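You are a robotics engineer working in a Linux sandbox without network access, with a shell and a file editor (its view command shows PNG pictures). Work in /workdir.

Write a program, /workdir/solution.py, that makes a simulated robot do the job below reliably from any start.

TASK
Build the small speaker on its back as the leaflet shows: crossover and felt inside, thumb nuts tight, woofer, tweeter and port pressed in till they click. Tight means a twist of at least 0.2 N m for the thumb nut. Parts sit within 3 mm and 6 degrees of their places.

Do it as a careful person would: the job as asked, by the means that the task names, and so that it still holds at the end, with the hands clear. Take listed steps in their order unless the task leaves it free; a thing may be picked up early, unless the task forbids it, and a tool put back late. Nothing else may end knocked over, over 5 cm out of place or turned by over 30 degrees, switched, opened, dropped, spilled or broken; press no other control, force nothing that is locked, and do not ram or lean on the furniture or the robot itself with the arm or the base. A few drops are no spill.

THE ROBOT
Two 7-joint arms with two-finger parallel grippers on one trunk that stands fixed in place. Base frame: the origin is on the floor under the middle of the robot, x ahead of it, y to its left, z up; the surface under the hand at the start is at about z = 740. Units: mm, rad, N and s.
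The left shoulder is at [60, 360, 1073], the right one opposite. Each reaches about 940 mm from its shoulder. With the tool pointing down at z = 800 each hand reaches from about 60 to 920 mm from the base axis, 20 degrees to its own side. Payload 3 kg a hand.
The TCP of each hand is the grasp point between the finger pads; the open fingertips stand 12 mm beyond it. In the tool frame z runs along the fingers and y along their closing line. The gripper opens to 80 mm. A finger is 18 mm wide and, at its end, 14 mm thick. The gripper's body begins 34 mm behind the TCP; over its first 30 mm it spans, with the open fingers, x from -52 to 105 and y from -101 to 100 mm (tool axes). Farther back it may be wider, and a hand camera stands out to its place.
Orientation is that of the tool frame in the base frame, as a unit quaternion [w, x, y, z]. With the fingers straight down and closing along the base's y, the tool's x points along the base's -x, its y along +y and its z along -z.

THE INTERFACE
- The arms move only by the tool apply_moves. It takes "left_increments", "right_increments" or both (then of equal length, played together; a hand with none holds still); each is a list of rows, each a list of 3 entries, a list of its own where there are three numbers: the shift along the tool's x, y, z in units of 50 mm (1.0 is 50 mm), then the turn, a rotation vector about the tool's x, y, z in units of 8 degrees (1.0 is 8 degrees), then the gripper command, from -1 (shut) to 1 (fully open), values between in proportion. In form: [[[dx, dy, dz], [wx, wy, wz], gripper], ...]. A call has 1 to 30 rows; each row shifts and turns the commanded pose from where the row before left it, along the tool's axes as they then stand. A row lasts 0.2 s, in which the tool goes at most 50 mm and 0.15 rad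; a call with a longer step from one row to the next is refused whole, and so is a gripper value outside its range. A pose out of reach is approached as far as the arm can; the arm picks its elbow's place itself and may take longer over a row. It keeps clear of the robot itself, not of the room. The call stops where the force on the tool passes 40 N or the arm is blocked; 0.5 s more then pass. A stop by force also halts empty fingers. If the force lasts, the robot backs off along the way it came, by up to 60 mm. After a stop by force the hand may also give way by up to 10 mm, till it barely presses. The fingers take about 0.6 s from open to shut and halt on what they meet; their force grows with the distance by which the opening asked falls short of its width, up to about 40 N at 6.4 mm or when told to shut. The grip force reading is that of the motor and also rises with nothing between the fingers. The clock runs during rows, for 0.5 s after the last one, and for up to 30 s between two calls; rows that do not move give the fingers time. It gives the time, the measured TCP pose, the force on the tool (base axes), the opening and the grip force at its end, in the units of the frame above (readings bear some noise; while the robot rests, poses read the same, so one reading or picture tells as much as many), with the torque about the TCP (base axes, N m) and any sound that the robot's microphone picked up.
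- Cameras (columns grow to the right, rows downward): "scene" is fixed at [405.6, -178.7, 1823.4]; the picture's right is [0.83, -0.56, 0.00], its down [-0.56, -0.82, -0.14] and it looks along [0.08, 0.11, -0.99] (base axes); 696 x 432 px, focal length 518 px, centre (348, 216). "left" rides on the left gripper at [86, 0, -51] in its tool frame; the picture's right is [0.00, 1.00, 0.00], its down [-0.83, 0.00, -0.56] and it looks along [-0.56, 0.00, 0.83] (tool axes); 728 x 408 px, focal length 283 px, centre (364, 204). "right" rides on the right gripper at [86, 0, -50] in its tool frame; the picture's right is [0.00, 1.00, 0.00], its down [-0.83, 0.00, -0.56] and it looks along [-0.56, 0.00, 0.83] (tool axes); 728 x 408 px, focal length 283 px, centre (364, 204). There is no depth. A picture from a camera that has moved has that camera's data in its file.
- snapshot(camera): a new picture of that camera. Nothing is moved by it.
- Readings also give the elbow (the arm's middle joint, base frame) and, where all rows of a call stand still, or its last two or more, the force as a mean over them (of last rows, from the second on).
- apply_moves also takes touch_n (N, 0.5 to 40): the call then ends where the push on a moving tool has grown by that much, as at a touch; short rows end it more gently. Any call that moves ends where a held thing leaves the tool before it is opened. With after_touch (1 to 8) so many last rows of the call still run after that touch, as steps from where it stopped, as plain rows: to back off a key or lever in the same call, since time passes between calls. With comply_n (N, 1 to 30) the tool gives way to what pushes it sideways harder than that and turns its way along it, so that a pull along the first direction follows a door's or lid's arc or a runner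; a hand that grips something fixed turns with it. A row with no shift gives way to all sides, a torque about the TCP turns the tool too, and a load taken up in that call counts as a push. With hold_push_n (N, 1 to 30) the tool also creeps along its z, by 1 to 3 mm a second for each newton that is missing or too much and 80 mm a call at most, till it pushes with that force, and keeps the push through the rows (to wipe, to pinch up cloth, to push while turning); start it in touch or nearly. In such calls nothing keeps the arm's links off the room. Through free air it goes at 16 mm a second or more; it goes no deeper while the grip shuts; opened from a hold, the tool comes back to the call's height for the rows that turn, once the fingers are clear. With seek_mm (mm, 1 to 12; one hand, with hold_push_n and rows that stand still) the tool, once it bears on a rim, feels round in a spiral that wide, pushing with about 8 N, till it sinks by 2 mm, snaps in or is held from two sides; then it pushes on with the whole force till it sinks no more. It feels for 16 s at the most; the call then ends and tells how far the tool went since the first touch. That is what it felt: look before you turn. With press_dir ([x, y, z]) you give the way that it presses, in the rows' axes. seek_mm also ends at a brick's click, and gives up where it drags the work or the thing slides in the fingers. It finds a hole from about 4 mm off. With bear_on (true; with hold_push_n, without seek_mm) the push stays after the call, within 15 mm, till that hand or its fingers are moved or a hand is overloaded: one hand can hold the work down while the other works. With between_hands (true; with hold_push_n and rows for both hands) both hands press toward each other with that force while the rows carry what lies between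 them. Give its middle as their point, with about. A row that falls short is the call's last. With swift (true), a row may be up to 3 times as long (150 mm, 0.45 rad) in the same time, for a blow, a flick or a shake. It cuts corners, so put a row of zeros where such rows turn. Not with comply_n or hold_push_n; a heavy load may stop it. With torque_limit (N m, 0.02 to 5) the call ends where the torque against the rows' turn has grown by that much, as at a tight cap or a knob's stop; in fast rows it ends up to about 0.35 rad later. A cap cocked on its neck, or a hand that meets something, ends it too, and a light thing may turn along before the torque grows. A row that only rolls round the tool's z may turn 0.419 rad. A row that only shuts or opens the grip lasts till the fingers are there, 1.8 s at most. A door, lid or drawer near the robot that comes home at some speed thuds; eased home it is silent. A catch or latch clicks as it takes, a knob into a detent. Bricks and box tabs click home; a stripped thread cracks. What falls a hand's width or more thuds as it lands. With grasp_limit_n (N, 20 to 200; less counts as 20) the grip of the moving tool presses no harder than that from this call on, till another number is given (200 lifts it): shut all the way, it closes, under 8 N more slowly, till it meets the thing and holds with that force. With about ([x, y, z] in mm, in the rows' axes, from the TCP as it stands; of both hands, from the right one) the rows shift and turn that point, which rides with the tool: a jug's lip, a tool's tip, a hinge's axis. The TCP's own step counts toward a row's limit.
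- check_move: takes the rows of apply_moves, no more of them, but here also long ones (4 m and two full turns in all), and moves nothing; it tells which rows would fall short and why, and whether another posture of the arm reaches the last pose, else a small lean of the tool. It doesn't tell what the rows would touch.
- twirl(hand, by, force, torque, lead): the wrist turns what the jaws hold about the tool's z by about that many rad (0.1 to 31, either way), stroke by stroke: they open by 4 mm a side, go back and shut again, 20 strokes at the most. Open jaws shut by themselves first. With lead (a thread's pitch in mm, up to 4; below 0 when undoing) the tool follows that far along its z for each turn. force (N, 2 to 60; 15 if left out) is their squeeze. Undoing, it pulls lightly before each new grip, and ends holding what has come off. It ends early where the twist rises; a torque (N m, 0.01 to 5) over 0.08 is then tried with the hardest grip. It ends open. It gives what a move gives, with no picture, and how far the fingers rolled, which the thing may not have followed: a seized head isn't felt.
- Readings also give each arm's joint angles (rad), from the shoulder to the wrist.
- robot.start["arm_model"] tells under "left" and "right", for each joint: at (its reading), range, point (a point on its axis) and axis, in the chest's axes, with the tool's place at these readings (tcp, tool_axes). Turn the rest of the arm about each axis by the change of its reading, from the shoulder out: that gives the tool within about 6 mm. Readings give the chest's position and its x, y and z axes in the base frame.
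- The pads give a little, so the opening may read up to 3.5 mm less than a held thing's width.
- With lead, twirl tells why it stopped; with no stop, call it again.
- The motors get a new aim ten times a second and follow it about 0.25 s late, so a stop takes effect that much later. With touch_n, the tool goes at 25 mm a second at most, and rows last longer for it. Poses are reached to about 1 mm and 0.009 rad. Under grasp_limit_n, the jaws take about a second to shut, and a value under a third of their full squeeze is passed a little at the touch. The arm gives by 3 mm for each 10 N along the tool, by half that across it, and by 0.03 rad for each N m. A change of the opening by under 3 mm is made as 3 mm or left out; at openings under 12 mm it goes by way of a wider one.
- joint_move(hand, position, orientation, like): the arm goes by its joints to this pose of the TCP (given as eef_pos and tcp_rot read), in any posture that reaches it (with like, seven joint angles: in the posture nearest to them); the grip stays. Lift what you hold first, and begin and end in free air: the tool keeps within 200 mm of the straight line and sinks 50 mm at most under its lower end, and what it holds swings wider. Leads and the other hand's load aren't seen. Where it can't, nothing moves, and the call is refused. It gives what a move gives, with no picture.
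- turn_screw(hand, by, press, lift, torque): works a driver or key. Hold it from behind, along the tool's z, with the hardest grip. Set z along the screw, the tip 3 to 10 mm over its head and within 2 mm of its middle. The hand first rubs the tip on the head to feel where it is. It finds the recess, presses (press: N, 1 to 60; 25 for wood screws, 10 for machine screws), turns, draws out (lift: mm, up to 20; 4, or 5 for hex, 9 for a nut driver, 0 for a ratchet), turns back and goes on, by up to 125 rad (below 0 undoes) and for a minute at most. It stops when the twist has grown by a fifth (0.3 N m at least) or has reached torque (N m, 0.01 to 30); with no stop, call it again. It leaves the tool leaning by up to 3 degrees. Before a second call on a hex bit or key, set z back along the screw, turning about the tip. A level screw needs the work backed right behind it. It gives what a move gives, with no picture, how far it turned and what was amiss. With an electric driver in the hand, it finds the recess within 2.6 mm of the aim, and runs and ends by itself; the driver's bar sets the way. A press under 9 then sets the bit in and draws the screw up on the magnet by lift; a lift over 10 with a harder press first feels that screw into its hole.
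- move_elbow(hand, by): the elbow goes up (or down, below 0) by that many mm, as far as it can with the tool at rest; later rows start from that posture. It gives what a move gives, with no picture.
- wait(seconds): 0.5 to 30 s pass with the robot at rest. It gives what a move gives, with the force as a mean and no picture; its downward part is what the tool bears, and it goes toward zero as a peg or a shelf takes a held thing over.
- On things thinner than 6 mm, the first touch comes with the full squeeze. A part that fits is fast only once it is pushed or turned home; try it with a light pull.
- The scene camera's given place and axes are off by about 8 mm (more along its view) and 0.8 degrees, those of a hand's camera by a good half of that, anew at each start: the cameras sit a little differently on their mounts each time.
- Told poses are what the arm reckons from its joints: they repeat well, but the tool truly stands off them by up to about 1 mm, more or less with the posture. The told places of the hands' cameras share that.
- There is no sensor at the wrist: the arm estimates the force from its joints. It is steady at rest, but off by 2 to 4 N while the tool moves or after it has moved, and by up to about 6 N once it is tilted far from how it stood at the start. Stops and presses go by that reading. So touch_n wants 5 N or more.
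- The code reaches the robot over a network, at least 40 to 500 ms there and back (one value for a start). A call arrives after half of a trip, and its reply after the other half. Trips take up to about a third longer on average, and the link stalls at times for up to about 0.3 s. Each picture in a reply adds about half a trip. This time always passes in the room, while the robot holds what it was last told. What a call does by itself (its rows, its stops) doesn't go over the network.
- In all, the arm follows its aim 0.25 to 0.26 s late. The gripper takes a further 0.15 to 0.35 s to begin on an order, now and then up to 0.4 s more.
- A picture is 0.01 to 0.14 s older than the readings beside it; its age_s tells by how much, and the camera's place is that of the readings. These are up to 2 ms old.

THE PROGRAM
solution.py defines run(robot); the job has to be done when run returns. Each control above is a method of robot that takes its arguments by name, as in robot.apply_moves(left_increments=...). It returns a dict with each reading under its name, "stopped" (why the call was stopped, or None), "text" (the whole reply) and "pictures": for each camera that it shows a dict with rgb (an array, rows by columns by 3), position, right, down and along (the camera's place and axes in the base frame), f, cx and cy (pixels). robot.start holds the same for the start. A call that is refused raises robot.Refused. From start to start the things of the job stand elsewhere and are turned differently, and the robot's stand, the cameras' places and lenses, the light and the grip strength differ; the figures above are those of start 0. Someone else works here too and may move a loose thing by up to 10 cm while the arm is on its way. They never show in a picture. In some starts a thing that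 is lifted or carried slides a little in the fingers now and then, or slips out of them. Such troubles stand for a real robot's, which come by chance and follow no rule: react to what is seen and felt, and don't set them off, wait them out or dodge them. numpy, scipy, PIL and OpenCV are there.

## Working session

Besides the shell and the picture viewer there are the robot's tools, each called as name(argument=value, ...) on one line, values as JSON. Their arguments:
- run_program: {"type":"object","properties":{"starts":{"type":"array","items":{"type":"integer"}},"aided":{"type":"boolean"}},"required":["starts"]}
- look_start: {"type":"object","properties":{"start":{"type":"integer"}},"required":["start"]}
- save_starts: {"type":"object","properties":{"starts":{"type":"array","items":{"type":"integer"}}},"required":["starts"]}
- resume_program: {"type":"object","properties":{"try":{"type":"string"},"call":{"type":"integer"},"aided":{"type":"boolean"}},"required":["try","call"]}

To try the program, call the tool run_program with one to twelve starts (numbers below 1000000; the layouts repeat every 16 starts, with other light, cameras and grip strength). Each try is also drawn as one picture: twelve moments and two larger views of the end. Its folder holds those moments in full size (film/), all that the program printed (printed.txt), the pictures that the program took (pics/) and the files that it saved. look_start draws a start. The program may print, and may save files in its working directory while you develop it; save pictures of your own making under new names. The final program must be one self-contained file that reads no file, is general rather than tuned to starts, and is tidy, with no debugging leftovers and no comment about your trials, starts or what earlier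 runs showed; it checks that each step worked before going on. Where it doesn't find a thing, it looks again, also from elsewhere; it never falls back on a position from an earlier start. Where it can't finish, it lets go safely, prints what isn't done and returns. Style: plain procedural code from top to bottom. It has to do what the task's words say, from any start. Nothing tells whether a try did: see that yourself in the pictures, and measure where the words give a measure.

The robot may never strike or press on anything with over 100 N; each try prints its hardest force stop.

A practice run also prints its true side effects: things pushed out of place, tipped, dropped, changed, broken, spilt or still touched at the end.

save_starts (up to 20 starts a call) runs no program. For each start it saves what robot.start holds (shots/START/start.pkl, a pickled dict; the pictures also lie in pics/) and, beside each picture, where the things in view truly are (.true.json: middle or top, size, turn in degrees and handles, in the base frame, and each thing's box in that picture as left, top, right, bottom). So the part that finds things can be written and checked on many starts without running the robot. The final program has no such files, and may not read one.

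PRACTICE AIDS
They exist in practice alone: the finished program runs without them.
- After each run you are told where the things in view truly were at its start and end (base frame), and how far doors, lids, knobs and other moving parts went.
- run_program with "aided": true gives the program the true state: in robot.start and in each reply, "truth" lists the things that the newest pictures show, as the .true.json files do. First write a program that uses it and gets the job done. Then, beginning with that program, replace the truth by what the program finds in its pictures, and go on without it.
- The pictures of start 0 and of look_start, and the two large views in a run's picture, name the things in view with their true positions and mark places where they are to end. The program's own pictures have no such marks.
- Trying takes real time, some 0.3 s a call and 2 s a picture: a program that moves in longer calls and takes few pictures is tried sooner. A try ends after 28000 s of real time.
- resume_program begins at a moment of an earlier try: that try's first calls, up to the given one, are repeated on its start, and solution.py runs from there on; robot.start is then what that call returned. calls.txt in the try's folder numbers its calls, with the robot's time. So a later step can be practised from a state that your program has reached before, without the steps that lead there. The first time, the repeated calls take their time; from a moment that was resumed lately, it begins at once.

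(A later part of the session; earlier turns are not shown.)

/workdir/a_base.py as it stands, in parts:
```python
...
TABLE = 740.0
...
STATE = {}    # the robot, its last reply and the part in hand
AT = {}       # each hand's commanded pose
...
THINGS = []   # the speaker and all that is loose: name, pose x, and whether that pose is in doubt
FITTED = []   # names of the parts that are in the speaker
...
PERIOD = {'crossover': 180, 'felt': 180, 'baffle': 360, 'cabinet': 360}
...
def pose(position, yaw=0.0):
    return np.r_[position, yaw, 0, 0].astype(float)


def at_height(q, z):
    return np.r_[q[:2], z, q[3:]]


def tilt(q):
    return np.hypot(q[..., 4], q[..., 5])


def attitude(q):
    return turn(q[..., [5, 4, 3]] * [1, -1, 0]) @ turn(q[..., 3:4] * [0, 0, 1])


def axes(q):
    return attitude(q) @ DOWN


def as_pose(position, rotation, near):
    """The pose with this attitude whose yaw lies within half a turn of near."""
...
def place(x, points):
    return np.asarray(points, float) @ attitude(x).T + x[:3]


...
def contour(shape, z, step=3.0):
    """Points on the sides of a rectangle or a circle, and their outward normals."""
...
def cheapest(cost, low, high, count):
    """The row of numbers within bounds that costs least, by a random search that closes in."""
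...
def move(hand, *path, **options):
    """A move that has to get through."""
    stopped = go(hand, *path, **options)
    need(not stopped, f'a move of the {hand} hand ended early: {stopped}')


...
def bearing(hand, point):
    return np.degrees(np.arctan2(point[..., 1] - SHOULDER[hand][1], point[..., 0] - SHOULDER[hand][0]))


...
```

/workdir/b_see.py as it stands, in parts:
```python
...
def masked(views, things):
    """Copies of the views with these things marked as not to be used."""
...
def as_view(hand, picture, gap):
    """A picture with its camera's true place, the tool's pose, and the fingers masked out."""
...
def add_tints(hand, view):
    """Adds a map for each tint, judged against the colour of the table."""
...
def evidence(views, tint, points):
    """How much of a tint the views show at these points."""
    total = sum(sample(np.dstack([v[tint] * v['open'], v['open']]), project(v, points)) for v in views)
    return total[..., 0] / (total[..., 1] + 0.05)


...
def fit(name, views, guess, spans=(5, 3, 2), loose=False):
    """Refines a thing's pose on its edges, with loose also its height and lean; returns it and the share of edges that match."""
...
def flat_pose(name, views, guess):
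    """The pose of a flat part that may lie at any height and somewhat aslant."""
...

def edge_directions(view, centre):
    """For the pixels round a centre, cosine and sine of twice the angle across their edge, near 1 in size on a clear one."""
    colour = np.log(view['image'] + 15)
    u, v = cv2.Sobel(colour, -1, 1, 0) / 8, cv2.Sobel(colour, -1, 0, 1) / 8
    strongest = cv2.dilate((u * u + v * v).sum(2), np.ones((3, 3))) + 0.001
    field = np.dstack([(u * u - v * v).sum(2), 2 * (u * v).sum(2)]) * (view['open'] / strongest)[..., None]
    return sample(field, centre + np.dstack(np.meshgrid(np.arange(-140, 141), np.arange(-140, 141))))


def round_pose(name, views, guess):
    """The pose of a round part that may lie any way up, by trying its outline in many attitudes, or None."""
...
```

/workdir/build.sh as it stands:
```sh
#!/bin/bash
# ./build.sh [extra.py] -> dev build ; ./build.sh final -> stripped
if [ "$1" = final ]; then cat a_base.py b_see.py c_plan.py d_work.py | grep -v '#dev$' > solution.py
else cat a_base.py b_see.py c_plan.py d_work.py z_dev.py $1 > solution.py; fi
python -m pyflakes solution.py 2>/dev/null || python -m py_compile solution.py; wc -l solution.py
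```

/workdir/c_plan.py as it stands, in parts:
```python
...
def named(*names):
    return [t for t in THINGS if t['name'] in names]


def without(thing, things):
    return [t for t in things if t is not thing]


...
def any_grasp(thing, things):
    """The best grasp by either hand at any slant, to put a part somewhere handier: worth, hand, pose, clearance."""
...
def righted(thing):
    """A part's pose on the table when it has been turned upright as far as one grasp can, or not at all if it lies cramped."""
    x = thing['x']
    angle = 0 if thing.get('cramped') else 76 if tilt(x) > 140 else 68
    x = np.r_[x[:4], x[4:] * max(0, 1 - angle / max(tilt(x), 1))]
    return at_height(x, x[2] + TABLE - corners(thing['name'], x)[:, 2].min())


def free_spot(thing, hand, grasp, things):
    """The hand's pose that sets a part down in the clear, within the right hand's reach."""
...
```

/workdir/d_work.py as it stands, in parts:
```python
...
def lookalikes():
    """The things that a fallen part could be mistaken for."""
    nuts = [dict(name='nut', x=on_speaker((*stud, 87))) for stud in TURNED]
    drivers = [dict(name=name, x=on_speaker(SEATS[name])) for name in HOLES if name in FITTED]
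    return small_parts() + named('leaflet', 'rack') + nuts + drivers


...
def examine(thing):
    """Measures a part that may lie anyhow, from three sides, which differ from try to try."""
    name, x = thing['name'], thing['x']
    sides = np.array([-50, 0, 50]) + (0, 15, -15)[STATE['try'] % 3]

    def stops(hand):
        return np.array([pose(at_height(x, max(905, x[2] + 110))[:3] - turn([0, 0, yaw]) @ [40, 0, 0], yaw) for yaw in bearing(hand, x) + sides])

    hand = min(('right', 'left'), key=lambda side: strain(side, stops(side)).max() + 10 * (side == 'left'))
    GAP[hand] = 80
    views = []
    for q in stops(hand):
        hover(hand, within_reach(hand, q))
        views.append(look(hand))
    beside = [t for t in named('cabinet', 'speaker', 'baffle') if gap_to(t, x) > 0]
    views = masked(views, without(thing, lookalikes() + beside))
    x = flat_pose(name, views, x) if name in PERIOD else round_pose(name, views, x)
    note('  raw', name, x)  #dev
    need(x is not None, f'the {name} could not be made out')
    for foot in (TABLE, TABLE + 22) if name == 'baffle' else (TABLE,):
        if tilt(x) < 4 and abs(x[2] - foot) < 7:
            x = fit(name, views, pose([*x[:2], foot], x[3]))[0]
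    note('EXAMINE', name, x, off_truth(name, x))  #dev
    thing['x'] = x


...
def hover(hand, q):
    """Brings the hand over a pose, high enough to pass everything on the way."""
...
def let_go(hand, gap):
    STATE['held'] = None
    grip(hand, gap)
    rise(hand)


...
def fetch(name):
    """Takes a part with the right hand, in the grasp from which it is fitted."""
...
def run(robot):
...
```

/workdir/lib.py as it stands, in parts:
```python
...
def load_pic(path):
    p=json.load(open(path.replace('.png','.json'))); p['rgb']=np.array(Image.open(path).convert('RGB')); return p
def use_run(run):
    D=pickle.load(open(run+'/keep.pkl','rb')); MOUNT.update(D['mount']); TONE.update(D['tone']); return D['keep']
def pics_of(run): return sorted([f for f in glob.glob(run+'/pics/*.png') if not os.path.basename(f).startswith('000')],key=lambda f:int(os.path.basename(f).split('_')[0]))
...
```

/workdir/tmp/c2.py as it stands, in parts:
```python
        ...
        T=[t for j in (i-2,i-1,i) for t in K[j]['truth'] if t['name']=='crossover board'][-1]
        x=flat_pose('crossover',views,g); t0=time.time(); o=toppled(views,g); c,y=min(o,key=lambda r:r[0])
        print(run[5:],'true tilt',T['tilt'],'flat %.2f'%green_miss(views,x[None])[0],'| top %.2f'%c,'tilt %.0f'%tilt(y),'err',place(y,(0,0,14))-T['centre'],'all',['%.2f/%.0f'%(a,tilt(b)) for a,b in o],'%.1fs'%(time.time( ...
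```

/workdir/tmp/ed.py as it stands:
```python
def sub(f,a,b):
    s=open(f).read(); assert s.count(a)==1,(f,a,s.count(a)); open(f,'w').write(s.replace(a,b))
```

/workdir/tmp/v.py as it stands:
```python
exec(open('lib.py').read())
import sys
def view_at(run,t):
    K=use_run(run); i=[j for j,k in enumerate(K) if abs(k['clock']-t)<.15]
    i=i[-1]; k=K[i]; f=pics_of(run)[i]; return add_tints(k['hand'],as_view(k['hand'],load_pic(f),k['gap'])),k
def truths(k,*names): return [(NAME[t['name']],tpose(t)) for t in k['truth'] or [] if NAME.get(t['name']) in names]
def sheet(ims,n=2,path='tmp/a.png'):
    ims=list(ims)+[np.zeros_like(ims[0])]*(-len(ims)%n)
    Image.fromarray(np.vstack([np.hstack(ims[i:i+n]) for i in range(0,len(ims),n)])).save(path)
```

```bash
cd /workdir && python - <<'EOF'
import sys; sys.path.insert(0,'tmp')
from ed import sub
sub('b_see.py','''def edge_directions(view, centre):''','''def board_pose(views, guess):
    """The pose of the crossover, any way up, from where the views show green. On one side the coil hides the board's middle."""
    def miss(poses):
        frames = attitude(poses).transpose(0, 2, 1)
        bands = sum(np.sign(d) * evidence(views, 'green', poses[:, None, :3] + contour((0, 0, 35 + d, 22 + d, 0), 1, 9)[0] @ frames).mean(1)
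                    for d in (-8, -2, 2, 8))
        return bands + 0.15 * sum(np.sign(((v['p'] - poses[:, :3]) * frames[:, 2]).sum(1)) * (evidence([v], 'green', poses[:, :3]) - 0.5) for v in views)

    lows = [np.r_[guess[:2] - 40, TABLE, yaw, a, b] for yaw in (0, 90) for a in (-180, 0) for b in (-180, 0)]
    starts = [cheapest(miss, low, low + [80, 80, 100, 90, 180, 180], 6000) for low in lows]
    fits = np.array([fit('crossover', views, x, (6, 4, 3, 2), loose=True)[0] for x in starts])
    x = fits[miss(fits).argmin()]
    return as_pose(x[:3], attitude(x), 0) if miss(x[None])[0] < -0.6 else None


def edge_directions(view, centre):''')
sub('d_work.py',"""    x = flat_pose(name, views, x) if name in PERIOD else round_pose(name, views, x)
""","""    x = board_pose(views, x) if name == 'crossover' else flat_pose(name, views, x) if name in PERIOD else round_pose(name, views, x)
""")
sub('c_plan.py',"76 if tilt(x) > 140 else 68","76 if tilt(x) > 125 else 68")
EOF
cat > e8.py <<'EOF'

def drop_crossover():
    dice = np.random.default_rng(int(abs(AT['left'][0] * 10 + THINGS[4]['x'][0] + STATE['reply']['clock'])))
    thing = named('crossover')[0]
    fetch('crossover')
    q = free_spot(thing, 'right', STATE['held']['grasp'], without(thing, THINGS))
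    hover('right', q)
    b = np.radians(bearing('right', q) + dice.uniform(-25, 25)); lean = dice.uniform(45, 62)
    q = np.r_[q[:2], 850, np.degrees(b), lean * np.cos(b), lean * np.sin(b)]
    move('right', at_height(q, 930)); move('right', at_height(q, 870))
    thing['x'] = pose([*q[:2], TABLE])
    let_go('right', 80)
    move('right', pose([*q[:2], 950], q[3]))

def dev_steps(steps): return [('drop', drop_crossover), ('right', take_bearings)] * 3 + steps[:1]
EOF
./build.sh e8.py
python - <<'EOF'
s=open('tmp/c2.py').read()
a=s.index("        x=flat_pose(")
s=s[:a]+"""        y=board_pose(views,g)
        print(run[5:],'true tilt',T['tilt'],None if y is None else ('tilt %.0f'%tilt(y),'err',place(y,(0,0,14))-T['centre']))
        if y is not None and T['tilt']>40:
            th['x']=y; gr=any_grasp(th,THINGS); print('    ',y,gr, 'rel', attitude(y).T@axes(gr[2])[:,1], attitude(y).T@axes(gr[2])[:,2], (gr[2][:3]-y[:3])@attitude(y))
"""
open('tmp/c3.py','w').write(s)
EOF
timeout 560 python tmp/c3.py 'runs/038*' 'runs/034*' 'runs/037*'
```

```text
1603 solution.py
034_start34 true tilt 0 ('tilt 1', 'err', array([-0.1 ,  1.14, -0.38]))
034_start34 true tilt 0 ('tilt 1', 'err', array([ 0.08,  0.84, -0.33]))
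034_start38 true tilt 20 ('tilt 19', 'err', array([ 0.83, -1.15, -0.26]))
034_start38 true tilt 0 ('tilt 0', 'err', array([ 0.71, -1.19, -0.01]))
034_start40 true tilt 138 ('tilt 139', 'err', array([-0.26,  0.92, -0.5 ]))
     [ 743.4  -147.98  781.04  169.42 -125.72  -58.91] (np.float64(-134.25132273552492), 'right', array([ 758.78, -141.64,  789.  , -137.45,  -24.3 ,   -2.14]), np.float64(-9.960000038146973)) rel [-0.53  0.77  0.35] [-0.64 -0.64  0.43] [13.96 10.99  4.95]
034_start40 true tilt 138 ('tilt 139', 'err', array([-0.23,  0.91, -0.55]))
     [ 743.45 -147.91  781.03  -11.34 -126.41  -58.08] (np.float64(-134.6331189480145), 'right', array([ 758.8 , -141.72,  789.  , -137.91,  -24.29,   -2.  ]), np.float64(-9.960000038146973)) rel [ 0.53 -0.77  0.35] [0.64 0.64 0.43] [-13.87 -11.05   4.8 ]
034_start40 true tilt 138 ('tilt 139', 'err', array([-0.33,  0.71, -0.45]))
     [ 743.33 -148.14  781.12  168.86 -126.23  -58.23] (np.float64(-134.51027449255344), 'right', array([ 758.71, -141.9 ,  789.  , -137.82,  -24.28,   -2.05]), np.float64(-9.960000038146973)) rel [-0.53  0.77  0.35] [-0.64 -0.64  0.43] [13.86 11.    4.92]
034_start42 true tilt 0 ('tilt 1', 'err', array([ 0.21, -0.54,  0.17]))
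034_start42 true tilt 0 ('tilt 0', 'err', array([ 0.39, -0.39,  0.57]))
034_start42 true tilt 18 ('tilt 18', 'err', array([0.36, 0.22, 0.86]))
034_start42 true tilt 0 ('tilt 0', 'err', array([0.59, 0.4 , 0.57]))
034_start47 true tilt 95 ('tilt 98', 'err', array([-0.55,  0.11, -0.11]))
     [ 768.66 -172.41  774.82   83.79  -97.35   10.44] (np.float64(-133.26656670550346), 'right', array([ 792.5 , -179.63,  792.04, -144.5 ,  -19.98,   44.94]), np.float64(-9.960000038146973)) rel [-0.45 -0.67  0.59] [ 0.66 -0.7  -0.29] [-4.66 20.42 21.87]
034_start47 true tilt 111 ('tilt 114', 'err', array([-0.75,  0.51, -0.17]))
     [ 767.56 -171.89  773.53   83.19 -113.11   14.22] (np.float64(-146.351911657983), 'right', array([ 789.59, -179.34,  790.57, -145.47,  -19.19,   45.39]), np.float64(-13.084698311467264)) rel [-0.45 -0.47  0.75] [ 0.65 -0.75 -0.08] [-4.49 24.87 13.89]
034_start47 true tilt 111 ('tilt 114', 'err', array([-0.86,  0.73,  0.69]))
     [ 767.42 -171.75  774.34   83.6  -112.99   13.53] (np.float64(-141.37056095329547), 'right', array([ 789.51, -179.03,  791.37, -145.35,  -19.35,   44.99]), np.float64(-10.569502960621094)) rel [-0.46 -0.47  0.75] [ 0.65 -0.76 -0.08] [-4.43 24.82 13.99]
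037_start114 true tilt 0 ('tilt 0', 'err', array([-0.07,  0.89,  1.26]))
037_start114 true tilt 0 ('tilt 0', 'err', array([0.31, 0.46, 1.22]))
037_start123 true tilt 0 ('tilt 1', 'err', array([-0.35, -0.04, -0.62]))
038_start127 true tilt 0 ('tilt 0', 'err', array([ 0.28, -0.21,  0.23]))
038_start128 true tilt 0 ('tilt 1', 'err', array([ 0.63, -0.  , -0.94]))
038_start129 true tilt 0 ('tilt 1', 'err', array([ 0.59,  1.08, -1.89]))
038_start131 true tilt 0 ('tilt 0', 'err', array([ 0.14,  1.19, -2.07]))
038_start131 true tilt 111 ('tilt 114', 'err', array([-0.45,  1.37, -1.56]))
     [ 467.79 -234.49  760.17 -143.43  -69.36   90.65] (np.float64(2.2524849504317217), 'right', array([ 481.17, -251.72,  758.14,  114.84,  -13.16,   14.42]), np.float64(26.02790069580078)) rel [ 0.97  0.   -0.22] [0.01 1.   0.08] [-0.05 -7.07 20.73]
038_start131 true tilt 111 ('tilt 114', 'err', array([ 0.31,  1.63, -0.93]))
     [ 499.3  -251.61  760.8    23.15  -44.67  105.02] (np.float64(5.114077247713794), 'right', array([ 507.89, -271.54,  756.69,  112.29,   -8.27,   16.48]), np.float64(13.0)) rel [-1.    0.02 -0.02] [-0.02 -0.99  0.1 ] [ 0.11  5.13 21.49]
038_start131 true tilt 111 ('tilt 114', 'err', array([-0.61,  1.35, -0.83]))
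     [ 469.89 -249.32  760.92   36.57  -67.14   92.44] (np.float64(2.620564150403652), 'right', array([ 483.44, -266.83,  762.2 ,  114.85,  -19.02,   13.8 ]), np.float64(34.0)) rel [-0.97  0.12 -0.22] [-0.13 -0.99  0.03] [ 0.78 10.25 19.65]
038_start131 true tilt 0 ('tilt 0', 'err', array([-0.22,  1.23, -1.18]))
038_start131 true tilt 0 ('tilt 0', 'err', array([ 0.05,  0.76, -1.65]))
038_start133 true tilt 0 ('tilt 0', 'err', array([ 0.24, -0.15,  1.88]))
```

run_program(starts=[138,142,130], aided=true)

```text
start 138: the program ran to its end; ended at 1043 s after 391 calls; force stops 0; side effects: none; picture: runs/040_start138/film.png
truly, at the start (base frame, mm): speaker cabinet middle [625.0, -106.0, 789.0], turned -92.0 degrees; crossover board middle [585.0, 150.0, 754.0], turned 95.0 degrees; felt block middle [698.0, 158.0, 753.0], turned -79.0 degrees; baffle board middle [665.0, -315.0, 766.0], turned -79.0 degrees; woofer middle [670.0, 41.0, 759.0], turned 155.0 degrees; tweeter middle [761.0, 78.0, 752.0], turned 81.0 degrees; port tube middle [468.0, 69.0, 758.0], turned 83.0 degrees; thumb nut middle [471.0, -20.0, 747.0], turned 2.0 degrees; thumb nut middle [761.0, 1.0, 747.0], turned 86.0 degrees; thumb nut middle [532.0, -206.0, 747.0], turned -21.0 degrees; thumb nut middle [446.0, -291.0, 747.0], turned -73.0 degrees; lamp lens middle [572.0, 234.0, 754.0], turned -90.0 degrees; short glass valve middle [641.0, 305.0, 788.0], turned -90.0 degrees; control knob middle [572.0, 281.0, 754.0], turned -90.0 degrees; control knob middle [572.0, 328.0, 754.0], turned -90.0 degrees; metal valve middle [703.0, 245.0, 779.0], turned -90.0 degrees
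truly, at the end (base frame, mm): speaker cabinet middle [625.0, -106.0, 789.0], turned -92.0 degrees; crossover board middle [653.0, 150.0, 754.0], turned 60.0 degrees; felt block middle [430.0, 157.0, 753.0], turned -32.0 degrees; baffle board middle [665.0, -315.0, 766.0], turned -79.0 degrees; woofer middle [610.0, 80.0, 759.0], turned 155.0 degrees; tweeter middle [761.0, 78.0, 752.0], turned 81.0 degrees; port tube middle [468.0, 69.0, 758.0], turned 83.0 degrees; thumb nut middle [471.0, -20.0, 747.0], turned 2.0 degrees; thumb nut middle [761.0, 1.0, 747.0], turned 86.0 degrees; thumb nut middle [532.0, -206.0, 747.0], turned -21.0 degrees; thumb nut middle [446.0, -291.0, 747.0], turned -73.0 degrees; baffle rest middle [643.0, -319.0, 751.0], turned -79.0 degrees; control knob middle [572.0, 375.0, 754.0], turned -90.0 degrees; control knob middle [572.0, 328.0, 754.0], turned -90.0 degrees; short glass valve middle [641.0, 305.0, 788.0], turned -90.0 degrees; control knob middle [572.0, 281.0, 754.0], turned -90.0 degrees
right: the fingers missed the crossover
right: the crossover slipped out
right: no hand can get at the crossover
right: no hand can get at the crossover
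right: the right hand did not get down: stopped in row 3 (right hand): the force on the tool changed by as much as was asked; the commanded pose now lies on the row's line, as far along as the tool got
right: no hand can get at the crossover
right: the fingers missed the crossover
right: no hand can get at the crossover
right: the left hand did not get down: stopped in row 3 (left hand): the force on the tool changed by as much as was asked; the commanded pose now lies on the row's line, as far along as the tool got
right: the right hand did not get down: stopped in row 4 (right hand): the force on the tool changed by as much as was asked; the commanded pose now lies on the row's line, as far along as the tool got
Not done: right, drop, right, drop, right, crossover

start 142: the program ran to its end; ended at 794 s after 325 calls; force stops 0; side effects: none; picture: runs/040_start142/film.png
truly, at the start (base frame, mm): speaker cabinet middle [668.0, -210.0, 789.0], turned -90.0 degrees; crossover board middle [655.0, -67.0, 754.0], turned -95.0 degrees; felt block middle [757.0, -62.0, 753.0], turned -71.0 degrees; baffle board middle [690.0, -405.0, 766.0], turned -80.0 degrees; woofer middle [628.0, 40.0, 759.0], turned 59.0 degrees; tweeter middle [718.0, 29.0, 752.0], turned 140.0 degrees; port tube middle [428.0, -44.0, 758.0], turned 75.0 degrees; thumb nut middle [503.0, -285.0, 747.0], turned 118.0 degrees; thumb nut middle [481.0, -64.0, 747.0], turned 119.0 degrees; thumb nut middle [448.0, -419.0, 747.0], turned 108.0 degrees; thumb nut middle [438.0, -202.0, 747.0], turned 89.0 degrees; short glass valve middle [641.0, 205.0, 788.0], turned -90.0 degrees; lamp lens middle [572.0, 134.0, 754.0], turned -90.0 degrees; control knob middle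 [572.0, 181.0, 754.0], turned -90.0 degrees; metal valve middle [703.0, 145.0, 779.0], turned -90.0 degrees; control knob middle [572.0, 228.0, 754.0], turned -90.0 degrees
truly, at the end (base frame, mm): speaker cabinet middle [668.0, -210.0, 789.0], turned -90.0 degrees; crossover board middle [708.0, -210.0, 770.0], turned -89.0 degrees; felt block middle [757.0, -62.0, 753.0], turned -71.0 degrees; baffle board middle [690.0, -405.0, 766.0], turned -80.0 degrees; woofer middle [628.0, 40.0, 759.0], turned 59.0 degrees; tweeter middle [718.0, 29.0, 752.0], turned 140.0 degrees; port tube middle [428.0, -44.0, 758.0], turned 75.0 degrees; thumb nut middle [503.0, -285.0, 747.0], turned 118.0 degrees; thumb nut middle [481.0, -64.0, 747.0], turned 119.0 degrees; thumb nut middle [448.0, -419.0, 747.0], turned 108.0 degrees; thumb nut middle [438.0, -202.0, 747.0], turned 89.0 degrees; baffle rest middle [669.0, -409.0, 751.0], turned -80.0 degrees; control knob middle [572.0, 275.0, 754.0], turned -90.0 degrees; control knob middle [572.0, 228.0, 754.0], turned -90.0 degrees; short glass valve middle [641.0, 205.0, 788.0], turned -90.0 degrees; preamp chassis middle [650.0, 505.0, 792.0], turned -90.0 degrees
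drop: a move of the right hand ended early: out of reach
drop: a move of the right hand ended early: stopped in row 6 (right hand): the held thing left the tool; the commanded pose is now the measured one
drop: a move of the right hand ended early: out of reach
The speaker is built.

start 130: the program ran to its end; ended at 1325 s after 570 calls; force stops 0; side effects: none; picture: runs/040_start130/film.png
truly, at the start (base frame, mm): speaker cabinet middle [648.0, -95.0, 789.0], turned -93.0 degrees; crossover board middle [455.0, -1.0, 754.0], turned -101.0 degrees; felt block middle [764.0, 30.0, 753.0], turned -78.0 degrees; baffle board middle [633.0, -276.0, 766.0], turned -89.0 degrees; woofer middle [524.0, 130.0, 759.0], turned 177.0 degrees; tweeter middle [725.0, 124.0, 752.0], turned -107.0 degrees; port tube middle [602.0, 100.0, 758.0], turned 158.0 degrees; thumb nut middle [663.0, 9.0, 747.0], turned -78.0 degrees; thumb nut middle [668.0, 89.0, 747.0], turned -166.0 degrees; thumb nut middle [786.0, -200.0, 747.0], turned -159.0 degrees; thumb nut middle [459.0, -103.0, 747.0], turned -42.0 degrees; short glass valve middle [641.0, 305.0, 788.0], turned -90.0 degrees; baffle rest middle [612.0, -277.0, 751.0], turned -89.0 degrees; short glass valve middle [703.0, 365.0, 788.0], turned -90.0 degrees; transformer module middle [703.0, 305.0, 775.0], turned -90.0 degrees; control knob middle [572.0, 281.0, 754.0], turned -90.0 degrees
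truly, at the end (base frame, mm): speaker cabinet middle [648.0, -95.0, 789.0], turned -93.0 degrees; crossover board middle [687.0, -97.0, 770.0], turned -93.0 degrees; felt block middle [764.0, 30.0, 753.0], turned -78.0 degrees; baffle board middle [634.0, -272.0, 766.0], turned -93.0 degrees; woofer middle [401.0, 20.0, 759.0], turned 177.0 degrees; tweeter middle [725.0, 124.0, 752.0], turned -107.0 degrees; port tube middle [602.0, 100.0, 758.0], turned 158.0 degrees; thumb nut middle [663.0, 9.0, 747.0], turned -78.0 degrees; thumb nut middle [668.0, 89.0, 747.0], turned -166.0 degrees; thumb nut middle [786.0, -200.0, 747.0], turned -159.0 degrees; thumb nut middle [459.0, -103.0, 747.0], turned -42.0 degrees; baffle rest middle [612.0, -277.0, 751.0], turned -89.0 degrees; control knob middle [572.0, 375.0, 754.0], turned -90.0 degrees; control knob middle [572.0, 328.0, 754.0], turned -90.0 degrees; short glass valve middle [641.0, 305.0, 788.0], turned -90.0 degrees; control knob middle [572.0, 281.0, 754.0], turned -90.0 degrees
right: the fingers missed the crossover
right: the left hand did not get down: stopped in row 3 (left hand): the force on the tool changed by as much as was asked; the commanded pose now lies on the row's line, as far along as the tool got
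right: the left hand did not get down: stopped in row 3 (left hand): the force on the tool changed by as much as was asked; the commanded pose now lies on the row's line, as far along as the tool got
right: the crossover could not be made out
right: the crossover could not be made out
right: the fingers missed the crossover
drop: a move of the right hand ended early: out of reach
The speaker is built.
```

```bash
cd /workdir && for s in 138 142 130; do echo "=== $s"; grep -h "STEP\|TROUBLE\|MOVED\|EXAMINE\|relocate\|picked\|put down" runs/040_start$s/log.txt | sed 's/hands .*//; s/: stopped in.*//; s/  */ /g' | cut -c1-170 | head -48; done
```

```text
=== 138
 42.5 STEP drop
 61.9 picked crossover right [585.1 150.3 770. 5.3 -0. -0. ] err [ 0.1 -0.6 -0.1 0.1 0. -0.1] width 23.4 [0.4, -0.8, 0.8]
 75.4 MOVED crossover board [585. 107. 861.] -> [635. 198. 754.] yaw 149.0 126.0 tilt 178 
 79.6 STEP right
 134.7 EXAMINE crossover [633.7 183.3 782.2 162.4 -72. -96.3] [ 5.9 -5. 21.1 36.4] tilt 178
 134.7 relocate crossover [633.7 183.3 782.2 162.4 -72. -96.3] -42.1 left [ 645. 200.4 780. -147.2 1.2 -20.5] -15.7
 162.6 picked crossover left [ 645. 200.4 780. -147.2 1.2 -20.5] err [-1.1 -0.6 8.2 0.1 -0.1 0.1] width 0.0 [-0.1, 0.5, 1.2]
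 162.6 TROUBLE right the fingers missed the crossover
 227.8 EXAMINE crossover [638.9 187.4 768.2 21.8 59.8 169.7] [-0.1 0.4 0.2 82.8] tilt 180
 227.8 relocate crossover [638.9 187.4 768.2 21.8 59.8 169.7] -14.8 right [636. 184.7 770.9 83.3 28.2 26.2] 7.0
 267.0 picked crossover right [636. 184.7 770.9 83.3 28.2 26.2] err [0.1 1.9 8.6 0.6 1.1 0.3] width 22.4 [0.5, 0.7, 11.8]
 269.7 MOVED crossover board [653. 195. 759.] -> [678. 196. 754.] yaw 103.0 86.0 tilt 180 
 289.5 put down crossover [433.7 155.7 783.3 5. -43.4 -4.1] z 780.3166098372835 [-0.3, 0.1, 0.3]
 289.5 TROUBLE right the crossover slipped out
 356.4 EXAMINE crossover [ 690. 195.4 750.2 85.7 110.2 -103.2] [ 7. 4. -16.1 -0.3] tilt 180
 356.4 relocate crossover [ 690. 195.4 750.2 85.7 110.2 -103.2] -53.1 left [679.1 203.1 749.7 -54.2 31.4 -3.7] -18.6
 356.4 TROUBLE right no hand can get at the crossover
 430.0 EXAMINE crossover [688.9 191.1 746.8 117.3 131.8 -74.6] [ 5. -1.6 -19.5 31.3] tilt 180
 430.0 relocate crossover [688.9 191.1 746.8 117.3 131.8 -74.6] -51.3 left [677. 196.1 745.7 -50.4 27.8 1.3] -16.6
 430.0 TROUBLE right no hand can get at the crossover
 498.1 EXAMINE crossover [681.8 195.4 760.8 95.8 34.7 122.2] [ 0.8 -11.3 -1.6 9.8] tilt 180
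 531.2 picked woofer right [669.8 41. 778.1 46.1 -0.6 -0.8] err [-0. 0.8 0. 0.1 0.2 -0.1] width 57.4 [-0.4, -0.3, 1.0]
 545.7 put down woofer [610. 80.1 777.9 46.1 -0.6 -0.8] z 777.9 [-0.6, -0.2, -1.2]
 575.2 picked felt left [700.4 150.4 759.7 -76.3 -3.8 12.9] err [-0.1 0. 0.4 0. 0.1 0.1] width 65.8 [-0.3, -0.4, 1.5]
 577.6 MOVED crossover board [678. 196. 754.] -> [639. 171. 754.] yaw 87.0 43.0 tilt 180 
 591.6 put down felt [433. 153.3 760.8 -31.3 -11.8 6.4] z 760.8 [0.0, -0.4, 1.7]
 595.5 relocate crossover [681.8 195.4 760.8 95.8 34.7 122.2] 2.6 right [675.8 176.3 752.6 90.7 12.6 23. ] 11.7
 619.9 TROUBLE right the right hand did not get down
 686.4 EXAMINE crossover [ 631.5 170.4 770.4 121.9 -23.9 -178.3] [-0.5 -0.6 2.4 78.9] tilt 180
 686.4 relocate crossover [ 631.5 170.4 770.4 121.9 -23.9 -178.3] -54.6 left [631.8 172.5 762.1 -85. -2.4 -22.5] -21.0
 686.4 TROUBLE right no hand can get at the crossover
 756.1 EXAMINE crossover [ 631.6 170.6 770.1 11.9 82.5 -159.5] [ -0.5 -0.4 2.1 -31.1] tilt 180
 756.1 relocate crossover [ 631.6 170.6 770.1 11.9 82.5 -159.5] -10.5 left [629.9 172.3 766.3 -75.1 17.7 -17.5] 4.7
 790.0 picked crossover left [629.9 172.3 766.3 -75.1 17.7 -17.5] err [1. 1.4 8.7 0. 0. 0.2] width 0.0 [0.8, 0.1, 3.1]
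 790.0 TROUBLE right the fingers missed the crossover
 794.0 MOVED crossover board [654. 149. 757.] -> [659. 144. 754.] yaw 65.0 63.0 tilt 180 
 850.2 EXAMINE crossover [ 658.7 144.3 770.1 109.6 -11.8 -179.6] [-0.3 0.4 2.1 46.6] tilt 180
 850.2 relocate crossover [ 658.7 144.3 770.1 109.6 -11.8 -179.6] -48.5 left [658.8 149.7 772.3 57.3 -1.5 -49.2] -11.0
 850.2 TROUBLE right no hand can get at the crossover
 919.8 EXAMINE crossover [ 658.9 144.4 770. 24.3 -130. -124.2] [ -0.1 0.4 2. -38.7] tilt 180
 919.8 relocate crossover [ 658.9 144.4 770. 24.3 -130. -124.2] -29.1 left [ 661.4 145.3 763.8 -143.5 -25.6 -9.1] -6.7
 952.8 TROUBLE right the left hand did not get down
1012.6 EXAMINE crossover [655.5 148. 770. 112. 13.1 179.2] [ 0.5 -0.1 2. 52. ] tilt 180
1012.6 relocate crossover [655.5 148. 770. 112. 13.1 179.2] -0.1 right [655.9 145.7 760.8 93.4 -4.3 23.9] 11.3
1033.7 TROUBLE right the right hand did not get down
=== 142
 38.7 STEP drop
 38.7 relocate crossover [656. -68. 740. 84. 0. 0.] 11.0 left [656. -68. 766. -58.8 -0. 0. ] 13.3
 61.7 picked crossover left [655. -67.9 766. -58.2 -0. 0. ] err [-0.4 0.4 0.5 0.1 0.1 0.1] width 23.6 [0.1, -0.2, -0.6]
 76.5 put down crossover [445. 50. 766.5 -43.2 -0. 0. ] z 766.5 [-1.2, -1.1, 0.9]
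 102.7 picked crossover right [444.9 50.1 770. 9.4 -0. -0. ] err [-0.4 0.7 0.1 -0.1 0.1 -0.1] width 23.6 [-1.1, 2.6, 2.8]
 114.7 TROUBLE drop a move of the right hand ended early: out of reach
 135.4 put down crossover [444.9 49.9 770.1 39.4 -0. -0. ] z 770.2 [-0.4, 0.9, 3.5]
 194.3 EXAMINE crossover [445.4 50.2 740. 129.5 0. 0. ] [ 0.4 -0.8 0. 0.5] tilt 0
 194.3 STEP drop
 217.5 picked crossover right [445.2 50.2 770. 39.3 -0. -0. ] err [ 0.1 0.3 0.7 0.2 -0.3 -0.1] width 23.6 [-0.7, 0.7, 2.0]
 222.1 MOVED crossover board [445. 51. 754.] -> [450. 41. 754.] yaw -51.0 -40.0 tilt 0 
 222.1 TROUBLE drop a move of the right hand ended early
 285.4 EXAMINE crossover [450.1 40.8 740. 140.1 0. 0. ] [ 0.1 -0.2 0. 0.1] tilt 0
 285.4 STEP drop
 310.7 picked crossover right [450.1 40.8 770. 49.9 -0. -0. ] err [ 0.1 -0.1 0.2 -0.2 -0.3 0. ] width 23.6 [0.7, 1.2, 2.2]
 325.8 MOVED crossover board [455. 57. 862.] -> [481. 73. 754.] yaw -57.0 -56.0 tilt 0 
 330.1 STEP right
 395.5 EXAMINE crossover [481.5 72.8 740. 123.9 0. 0. ] [ 0.5 -0.2 0. -0.1] tilt 0
 395.5 STEP drop
 421.0 picked crossover right [481.7 72.7 770. 33.9 -0. -0. ] err [-0.1 0.3 -0.1 0.2 -0.2 0.2] width 23.6 [0.4, 1.9, 2.3]
 432.6 TROUBLE drop a move of the right hand ended early: out of reach
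 454.9 put down crossover [444.7 49.8 770. 48.8 -0. -0. ] z 770.0 [-1.2, 0.9, 4.9]
 528.1 EXAMINE crossover [445. 49.8 740. 137.8 0. 0. ] [ 0. -0.2 0. -0.2] tilt 0
 528.1 STEP drop
 552.2 picked crossover right [445. 50. 770. 47.9 -0. -0. ] err [ 0. -0.1 0. 0.2 -0.1 -0. ] width 23.6 [-0.6, 1.3, 0.8]
 572.4 MOVED crossover board [456. 55. 860.] -> [490. 70. 754.] yaw -67.0 -66.0 tilt 0 
 576.8 STEP right
 640.8 EXAMINE crossover [491.9 69.6 740. 114.3 0. 0. ] [-0.1 -0.4 0. 0.3] tilt 0
 640.8 STEP drop
 664.5 picked crossover right [492.2 69.7 770. 24.2 -0. -0. ] err [ 0.4 -0.1 0.6 -0.1 0. -0.1] width 23.6 [0.7, 1.6, 2.4]
 676.3 MOVED crossover board [455. 55. 858.] -> [530. 86. 754.] yaw -65.0 -48.0 tilt 0 
 680.0 STEP right
 740.8 EXAMINE crossover [529.7 85.3 740. 131.9 0. 0. ] [-0.3 -0.7 0. -0.1] tilt 0
 740.8 STEP crossover
 762.7 picked crossover right [529.7 85.5 770. 41.9 -0. -0. ] err [ 0.1 0.2 0.2 -0. 0.1 0.1] width 23.6 [2.0, 1.3, 2.0]
=== 130
 39.0 STEP drop
 58.5 picked crossover right [454.5 -0.5 770. -11. -0. -0. ] err [-0.2 -0.3 -0.2 -0.2 -0.2 0.1] width 23.7 [-0.3, 0.9, 0.9]
 71.9 MOVED crossover board [439. -3. 859.] -> [549. 90. 756.] yaw -46.0 50.0 tilt 111 
 76.1 STEP right
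 130.9 EXAMINE crossover [521. 101.6 786.4 112.3 10. 88.2] [-29.6 -2.3 30.7 62.3] tilt 111
 130.9 relocate crossover [521. 101.6 786.4 112.3 10. 88.2] 7.2 right [518.4 76.3 792. 79.8 0.5 34.1] 26.0
 146.7 MOVED woofer [524. 130. 759.] -> [482. 171. 759.] yaw 177.0 177.0 tilt 0 
 149.6 MOVED crossover board [549. 90. 756.] -> [454. 124. 756.] yaw 50.0 171.0 tilt 111 
 149.6 picked crossover right [518.4 76.3 792. 79.8 0.5 34.1] err [ 1.7 0.7 1.3 0.2 -0.1 -0. ] width 0.0 [0.3, 1.0, 0.3]
 149.6 TROUBLE right the fingers missed the crossover
 208.5 EXAMINE woofer [480.9 172.1 740. 0. 0. 0. ] [-1.1 0.1 0. -0. ] tilt 0
 243.9 EXAMINE crossover [ 451.1 111.7 762.8 -9.2 -18.1 -111.6] [-0.9 0.4 1.3 -0.2] tilt 111
 243.9 relocate crossover [ 451.1 111.7 762.8 -9.2 -18.1 -111.6] 0.5 left [ 454.5 132.9 759.1 -112.1 -2.5 -14.4] 10.0
 271.9 TROUBLE right the left hand did not get down
 329.2 EXAMINE crossover [ 449.5 110.9 762.9 169.3 -19.6 -111. ] [-0.3 -0.4 1.5 -1.7] tilt 111
 329.2 relocate crossover [ 449.5 110.9 762.9 169.3 -19.6 -111. ] 0.5 left [ 453.2 132.1 759.3 -112.8 -2.8 -14.4] 10.0
 358.0 TROUBLE right the left hand did not get down
 419.9 EXAMINE crossover [ 446.9 110.4 758.7 164.5 -24.8 -110.9] [ 0.7 -0.1 -2.9 -4.5] tilt 111
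 452.6 picked woofer right [481.5 171.8 778. 53.1 -0. -0.1] err [-0.4 -0. 0.4 -0.1 0. 0.1] width 56.4 [0.6, 2.1, 1.3]
 464.8 put down woofer [400. 20. 778.2 53.1 -0. -0.1] z 778.4 [-1.3, 0.2, 0.2]
 468.1 relocate crossover [ 446.9 110.4 758.7 164.5 -24.8 -110.9] 5.0 left [ 451.9 131.4 755.2 -100.5 -6.7 -14.9] 34.0
 491.1 picked crossover left [ 451.9 131.4 755.2 -100.5 -6.7 -14.9] err [-1.1 -0.1 1. -0.1 -0.3 -0.3] width 23.7 [1.1, -1.8, 3.1]
 509.7 put down crossover [459.9 120.3 776. -83.4 -5.9 51.7] z 775.4 [1.3, -0.9, 0.5]
 543.4 EXAMINE crossover [ 460. 118.4 740. -178.4 0. 0. ] [ 0. 0.4 0. -0.4] tilt 0
 543.4 STEP right
 602.1 STEP drop
 623.9 picked crossover right [459.7 118. 770. 91.5 -0. -0. ] err [ 0.1 -0.4 1. -0. -0.1 -0.2] width 23.4 [-0.3, 0.9, 0.8]
 635.8 MOVED crossover board [465. 138. 864.] -> [566. 196. 758.] yaw 160.0 -175.0 tilt 136 
 639.6 STEP right
 746.4 TROUBLE right the crossover could not be made out
 847.5 TROUBLE right the crossover could not be made out
 947.5 EXAMINE crossover [573.9 193.5 768.2 152.8 135.4 -30.2] [ -0.1 0.5 -0.4 -33.2] tilt 137
 947.5 relocate crossover [573.9 193.5 768.2 152.8 135.4 -30.2] -7.9 right [556.3 195.5 769.7 -24.6 34. 11.2] 5.0
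 973.6 MOVED crossover board [565. 195. 758.] -> [571. 199. 758.] yaw -174.0 -167.0 tilt 140 
 976.9 picked crossover right [556.3 195.5 769.7 -24.6 34. 11.2] err [ 0.7 -1.3 2.3 -0. -0.2 -0.3] width 1.8 [2.4, 1.7, 5.6]
 976.9 TROUBLE right the fingers missed the crossover
 999.0 MOVED crossover board [ 588. -357. 1008.] -> [ 464. -386. 754.] yaw -180.0 -101.0 tilt 0 
1033.3 EXAMINE crossover [ 463.7 -385.5 740. 78.7 0. 0. ] [-0.3 0.5 0. -0.3] tilt 0
1033.3 STEP right
1078.5 STEP drop
1098.7 picked crossover right [ 463.4 -385.8 770. -11.3 -0. -0. ] err [-0.6 -0.2 -0.2 0. 0.1 0.1] width 23.7 [2.4, 1.0, 1.9]
1106.3 TROUBLE drop a move of the right hand ended early: out of reach
1122.7 put down crossover [ 519.1 -399.9 769.9 -11.5 -0. -0. ] z 769.9 [0.3, 0.0, 3.5]
1178.6 EXAMINE crossover [ 520.5 -399.6 740. 78.4 0. 0. ] [0.5 0.4 0. 0.4] tilt 0
1178.6 STEP drop
1201.6 picked crossover right [ 520.5 -399.6 770. -11.6 -0. -0. ] err [-0.1 -0.9 0.3 -0. 0.1 0.1] width 23.7 [0.6, 0.7, 2.1]
1214.4 MOVED crossover board [ 533. -400. 860.] -> [ 709. -400. 755.] yaw -90.0 -90.0 tilt 1 
1218.3 STEP right
```

```bash
cd /workdir && for s in 138 130; do grep -h "fallen\|stock crossover\|  raw" runs/040_start$s/log.txt | sed 's/  */ /g' | cut -c1-150 | head -36; echo; done; cat > tmp/c4.py <<'EOF'
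exec(open('tmp/v.py').read())
ims=[]
for run,t in (('runs/040_start130',130.9),('runs/040_start130',746.4),('runs/040_start138',134.7),('runs/040_start138',356.4)):
    K=use_run(run); F=pics_of(run); i=[j for j,k in enumerate(K) if abs(k['clock']-t)<.15][-1]
    THINGS[:]=K[i]['things']; FITTED[:]=K[i]['fitted']; th=named('crossover')[0]
    for j in (i-2,i-1,i):
        k=K[j]; v=add_tints(k['hand'],as_view(k['hand'],load_pic(F[j]),k['gap']))
        v=masked([v],without(th,lookalikes()))[0]
        im=np.clip(v['image']*1.3,0,255); im[v['green']>.5]=(0,255,0); im[v['open']<.5]*=.5
        ims.append(cv2.resize(im.astype(np.uint8),None,fx=.7,fy=.7,interpolation=cv2.INTER_AREA))
sheet(ims,3)
EOF
python tmp/c4.py
```

```text
 27.7 stock crossover [584. 151. 740. 96. 0. 0.] 0.83 [-1. 1. 0. 1.] tilt 0
 110.0 stock crossover [656. 193. 740. 0. 0. 0.] 0.48 [21. -5. 0. 54.] tilt 178
 134.7 raw crossover [633.7 183.3 782.2 162.4 -72. -96.3]
 194.4 stock crossover [659. 190. 740. 0. 0. 0.] 0.56 [20. 3. 0. 61.] tilt 180
 227.8 raw crossover [638.9 187.4 768.2 21.8 59.8 169.7]
 322.5 stock crossover [692. 190. 740. 0. 0. 0.] 0.67 [ 14. -6. 0. -86.] tilt 180
 356.4 raw crossover [ 690. 195.4 750.2 85.7 110.2 -103.2]
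 395.6 stock crossover [692. 190. 740. 0. 0. 0.] 0.69 [ 14. -6. 0. -86.] tilt 180
 430.0 raw crossover [688.9 191.1 746.8 117.3 131.8 -74.6]
 466.5 stock crossover [692. 190. 740. 0. 0. 0.] 0.68 [ 14. -6. 0. -86.] tilt 180
 498.1 raw crossover [681.8 195.4 760.8 95.8 34.7 122.2]
 655.0 stock crossover [653. 175. 740. 42. 0. 0.] 0.68 [21. 4. 0. -1.] tilt 180
 686.4 raw crossover [ 631.5 170.4 770.4 121.9 -23.9 -178.3]
 724.6 stock crossover [653. 175. 740. 42. 0. 0.] 0.68 [21. 4. 0. -1.] tilt 180
 756.1 raw crossover [ 631.6 170.6 770.1 11.9 82.5 -159.5]
 820.0 stock crossover [665. 157. 740. 66. 0. 0.] 0.86 [ 6. 13. 0. 3.] tilt 180
 850.2 raw crossover [ 658.7 144.3 770.1 109.6 -11.8 -179.6]
 891.1 stock crossover [665. 157. 740. 66. 0. 0.] 0.88 [ 6. 13. 0. 3.] tilt 180
 919.8 raw crossover [ 658.9 144.4 770. 24.3 -130. -124.2]
 983.0 stock crossover [662. 163. 740. 66. 0. 0.] 0.85 [ 7. 15. 0. 6.] tilt 180
1012.6 raw crossover [655.5 148. 770. 112. 13.1 179.2]

 25.1 stock crossover [455. 1. 740. 78. 0. 0.] 0.73 [ 0. 2. 0. -1.] tilt 0
 104.2 stock crossover [551. 97. 740. 60. 0. 0.] 0.53 [ 2. 7. -2. 10.] tilt 111
 130.9 raw crossover [521. 101.6 786.4 112.3 10. 88.2]
 179.8 stock crossover [458. 130. 740. 174. 0. 0.] 0.83 [ 4. 6. -2. 3.] tilt 111
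 208.5 raw woofer [482.4 171.8 738.2 0. 0.9 0.1]
 243.9 raw crossover [ 451.1 111.7 762.8 -9.2 -18.1 -111.6]
 296.8 stock crossover [455. 130. 740. 174. 0. 0.] 0.81 [ 3. 6. -2. 3.] tilt 111
 329.2 raw crossover [ 449.5 110.9 762.9 169.3 -19.6 -111. ]
 383.1 stock crossover [452. 127. 740. 174. 0. 0.] 0.80 [ 3. 4. -2. 5.] tilt 111
 419.9 raw crossover [ 446.9 110.4 758.7 164.5 -24.8 -110.9]
 543.4 raw crossover [ 459.9 118.1 740.8 -178.4 -0.1 -0.4]
 584.7 stock crossover [461. 118. 740. 0. 0. 0.] 0.88 [ 1. 0. 0. -2.] tilt 0
 665.7 stock crossover [566. 187. 740. 0. 0. 0.] 0.28 [ 1. -8. -4. -6.] tilt 137
 707.3 stock crossover [563. 193. 740. 168. 0. 0.] 0.27 [ -2. -2. -4. -18.] tilt 137
 707.3 fallen crossover [563. 193. 740. 168. 0. 0.] 0.27 [ -2. -2. -4. -18.] tilt 137
 746.4 raw crossover None
 772.6 stock crossover [566. 187. 740. 0. 0. 0.] 0.30 [ 1. -8. -4. -6.] tilt 137
 813.5 stock crossover [563. 193. 740. 168. 0. 0.] 0.27 [ -2. -2. -4. -18.] tilt 137
 813.5 fallen crossover [563. 193. 740. 168. 0. 0.] 0.27 [ -2. -2. -4. -18.] tilt 137
 847.5 raw crossover None
 874.6 stock crossover [578. 175. 740. 90. 0. 0.] 0.30 [ 13. -20. -4. 84.] tilt 137
 914.5 stock crossover [563. 193. 740. 168. 0. 0.] 0.28 [ -2. -2. -4. -18.] tilt 137
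 914.5 fallen crossover [563. 193. 740. 168. 0. 0.] 0.28 [ -2. -2. -4. -18.] tilt 137
 947.5 raw crossover [573.9 193.5 768.2 152.8 135.4 -30.2]
1008.1 stock crossover [ 464. -386. 740. 78. 0. 0.] 0.70 [ 0. 0. 0. -1.] tilt 0
1033.3 raw crossover [ 463. -385.6 741.2 78.6 -0.4 -0.1]
1067.3 stock crossover [ 464. -386. 740. 78. 0. 0.] 0.80 [ 0. 0. 0. -1.] tilt 0
1153.1 stock crossover [ 521. -398. 740. 78. 0. 0.] 0.81 [1. 2. 0. 0.] tilt 0
1178.6 raw crossover [ 520.3 -399.5 740.5 78.3 -0. -0.2]
1245.3 stock crossover [ 710. -398. 740. 90. 0. 0.] 0.79 [1. 2. 0. 0.] tilt 0
1271.8 raw crossover [ 708.8 -399.1 740.7 90.2 -0.1 -0. ]
```

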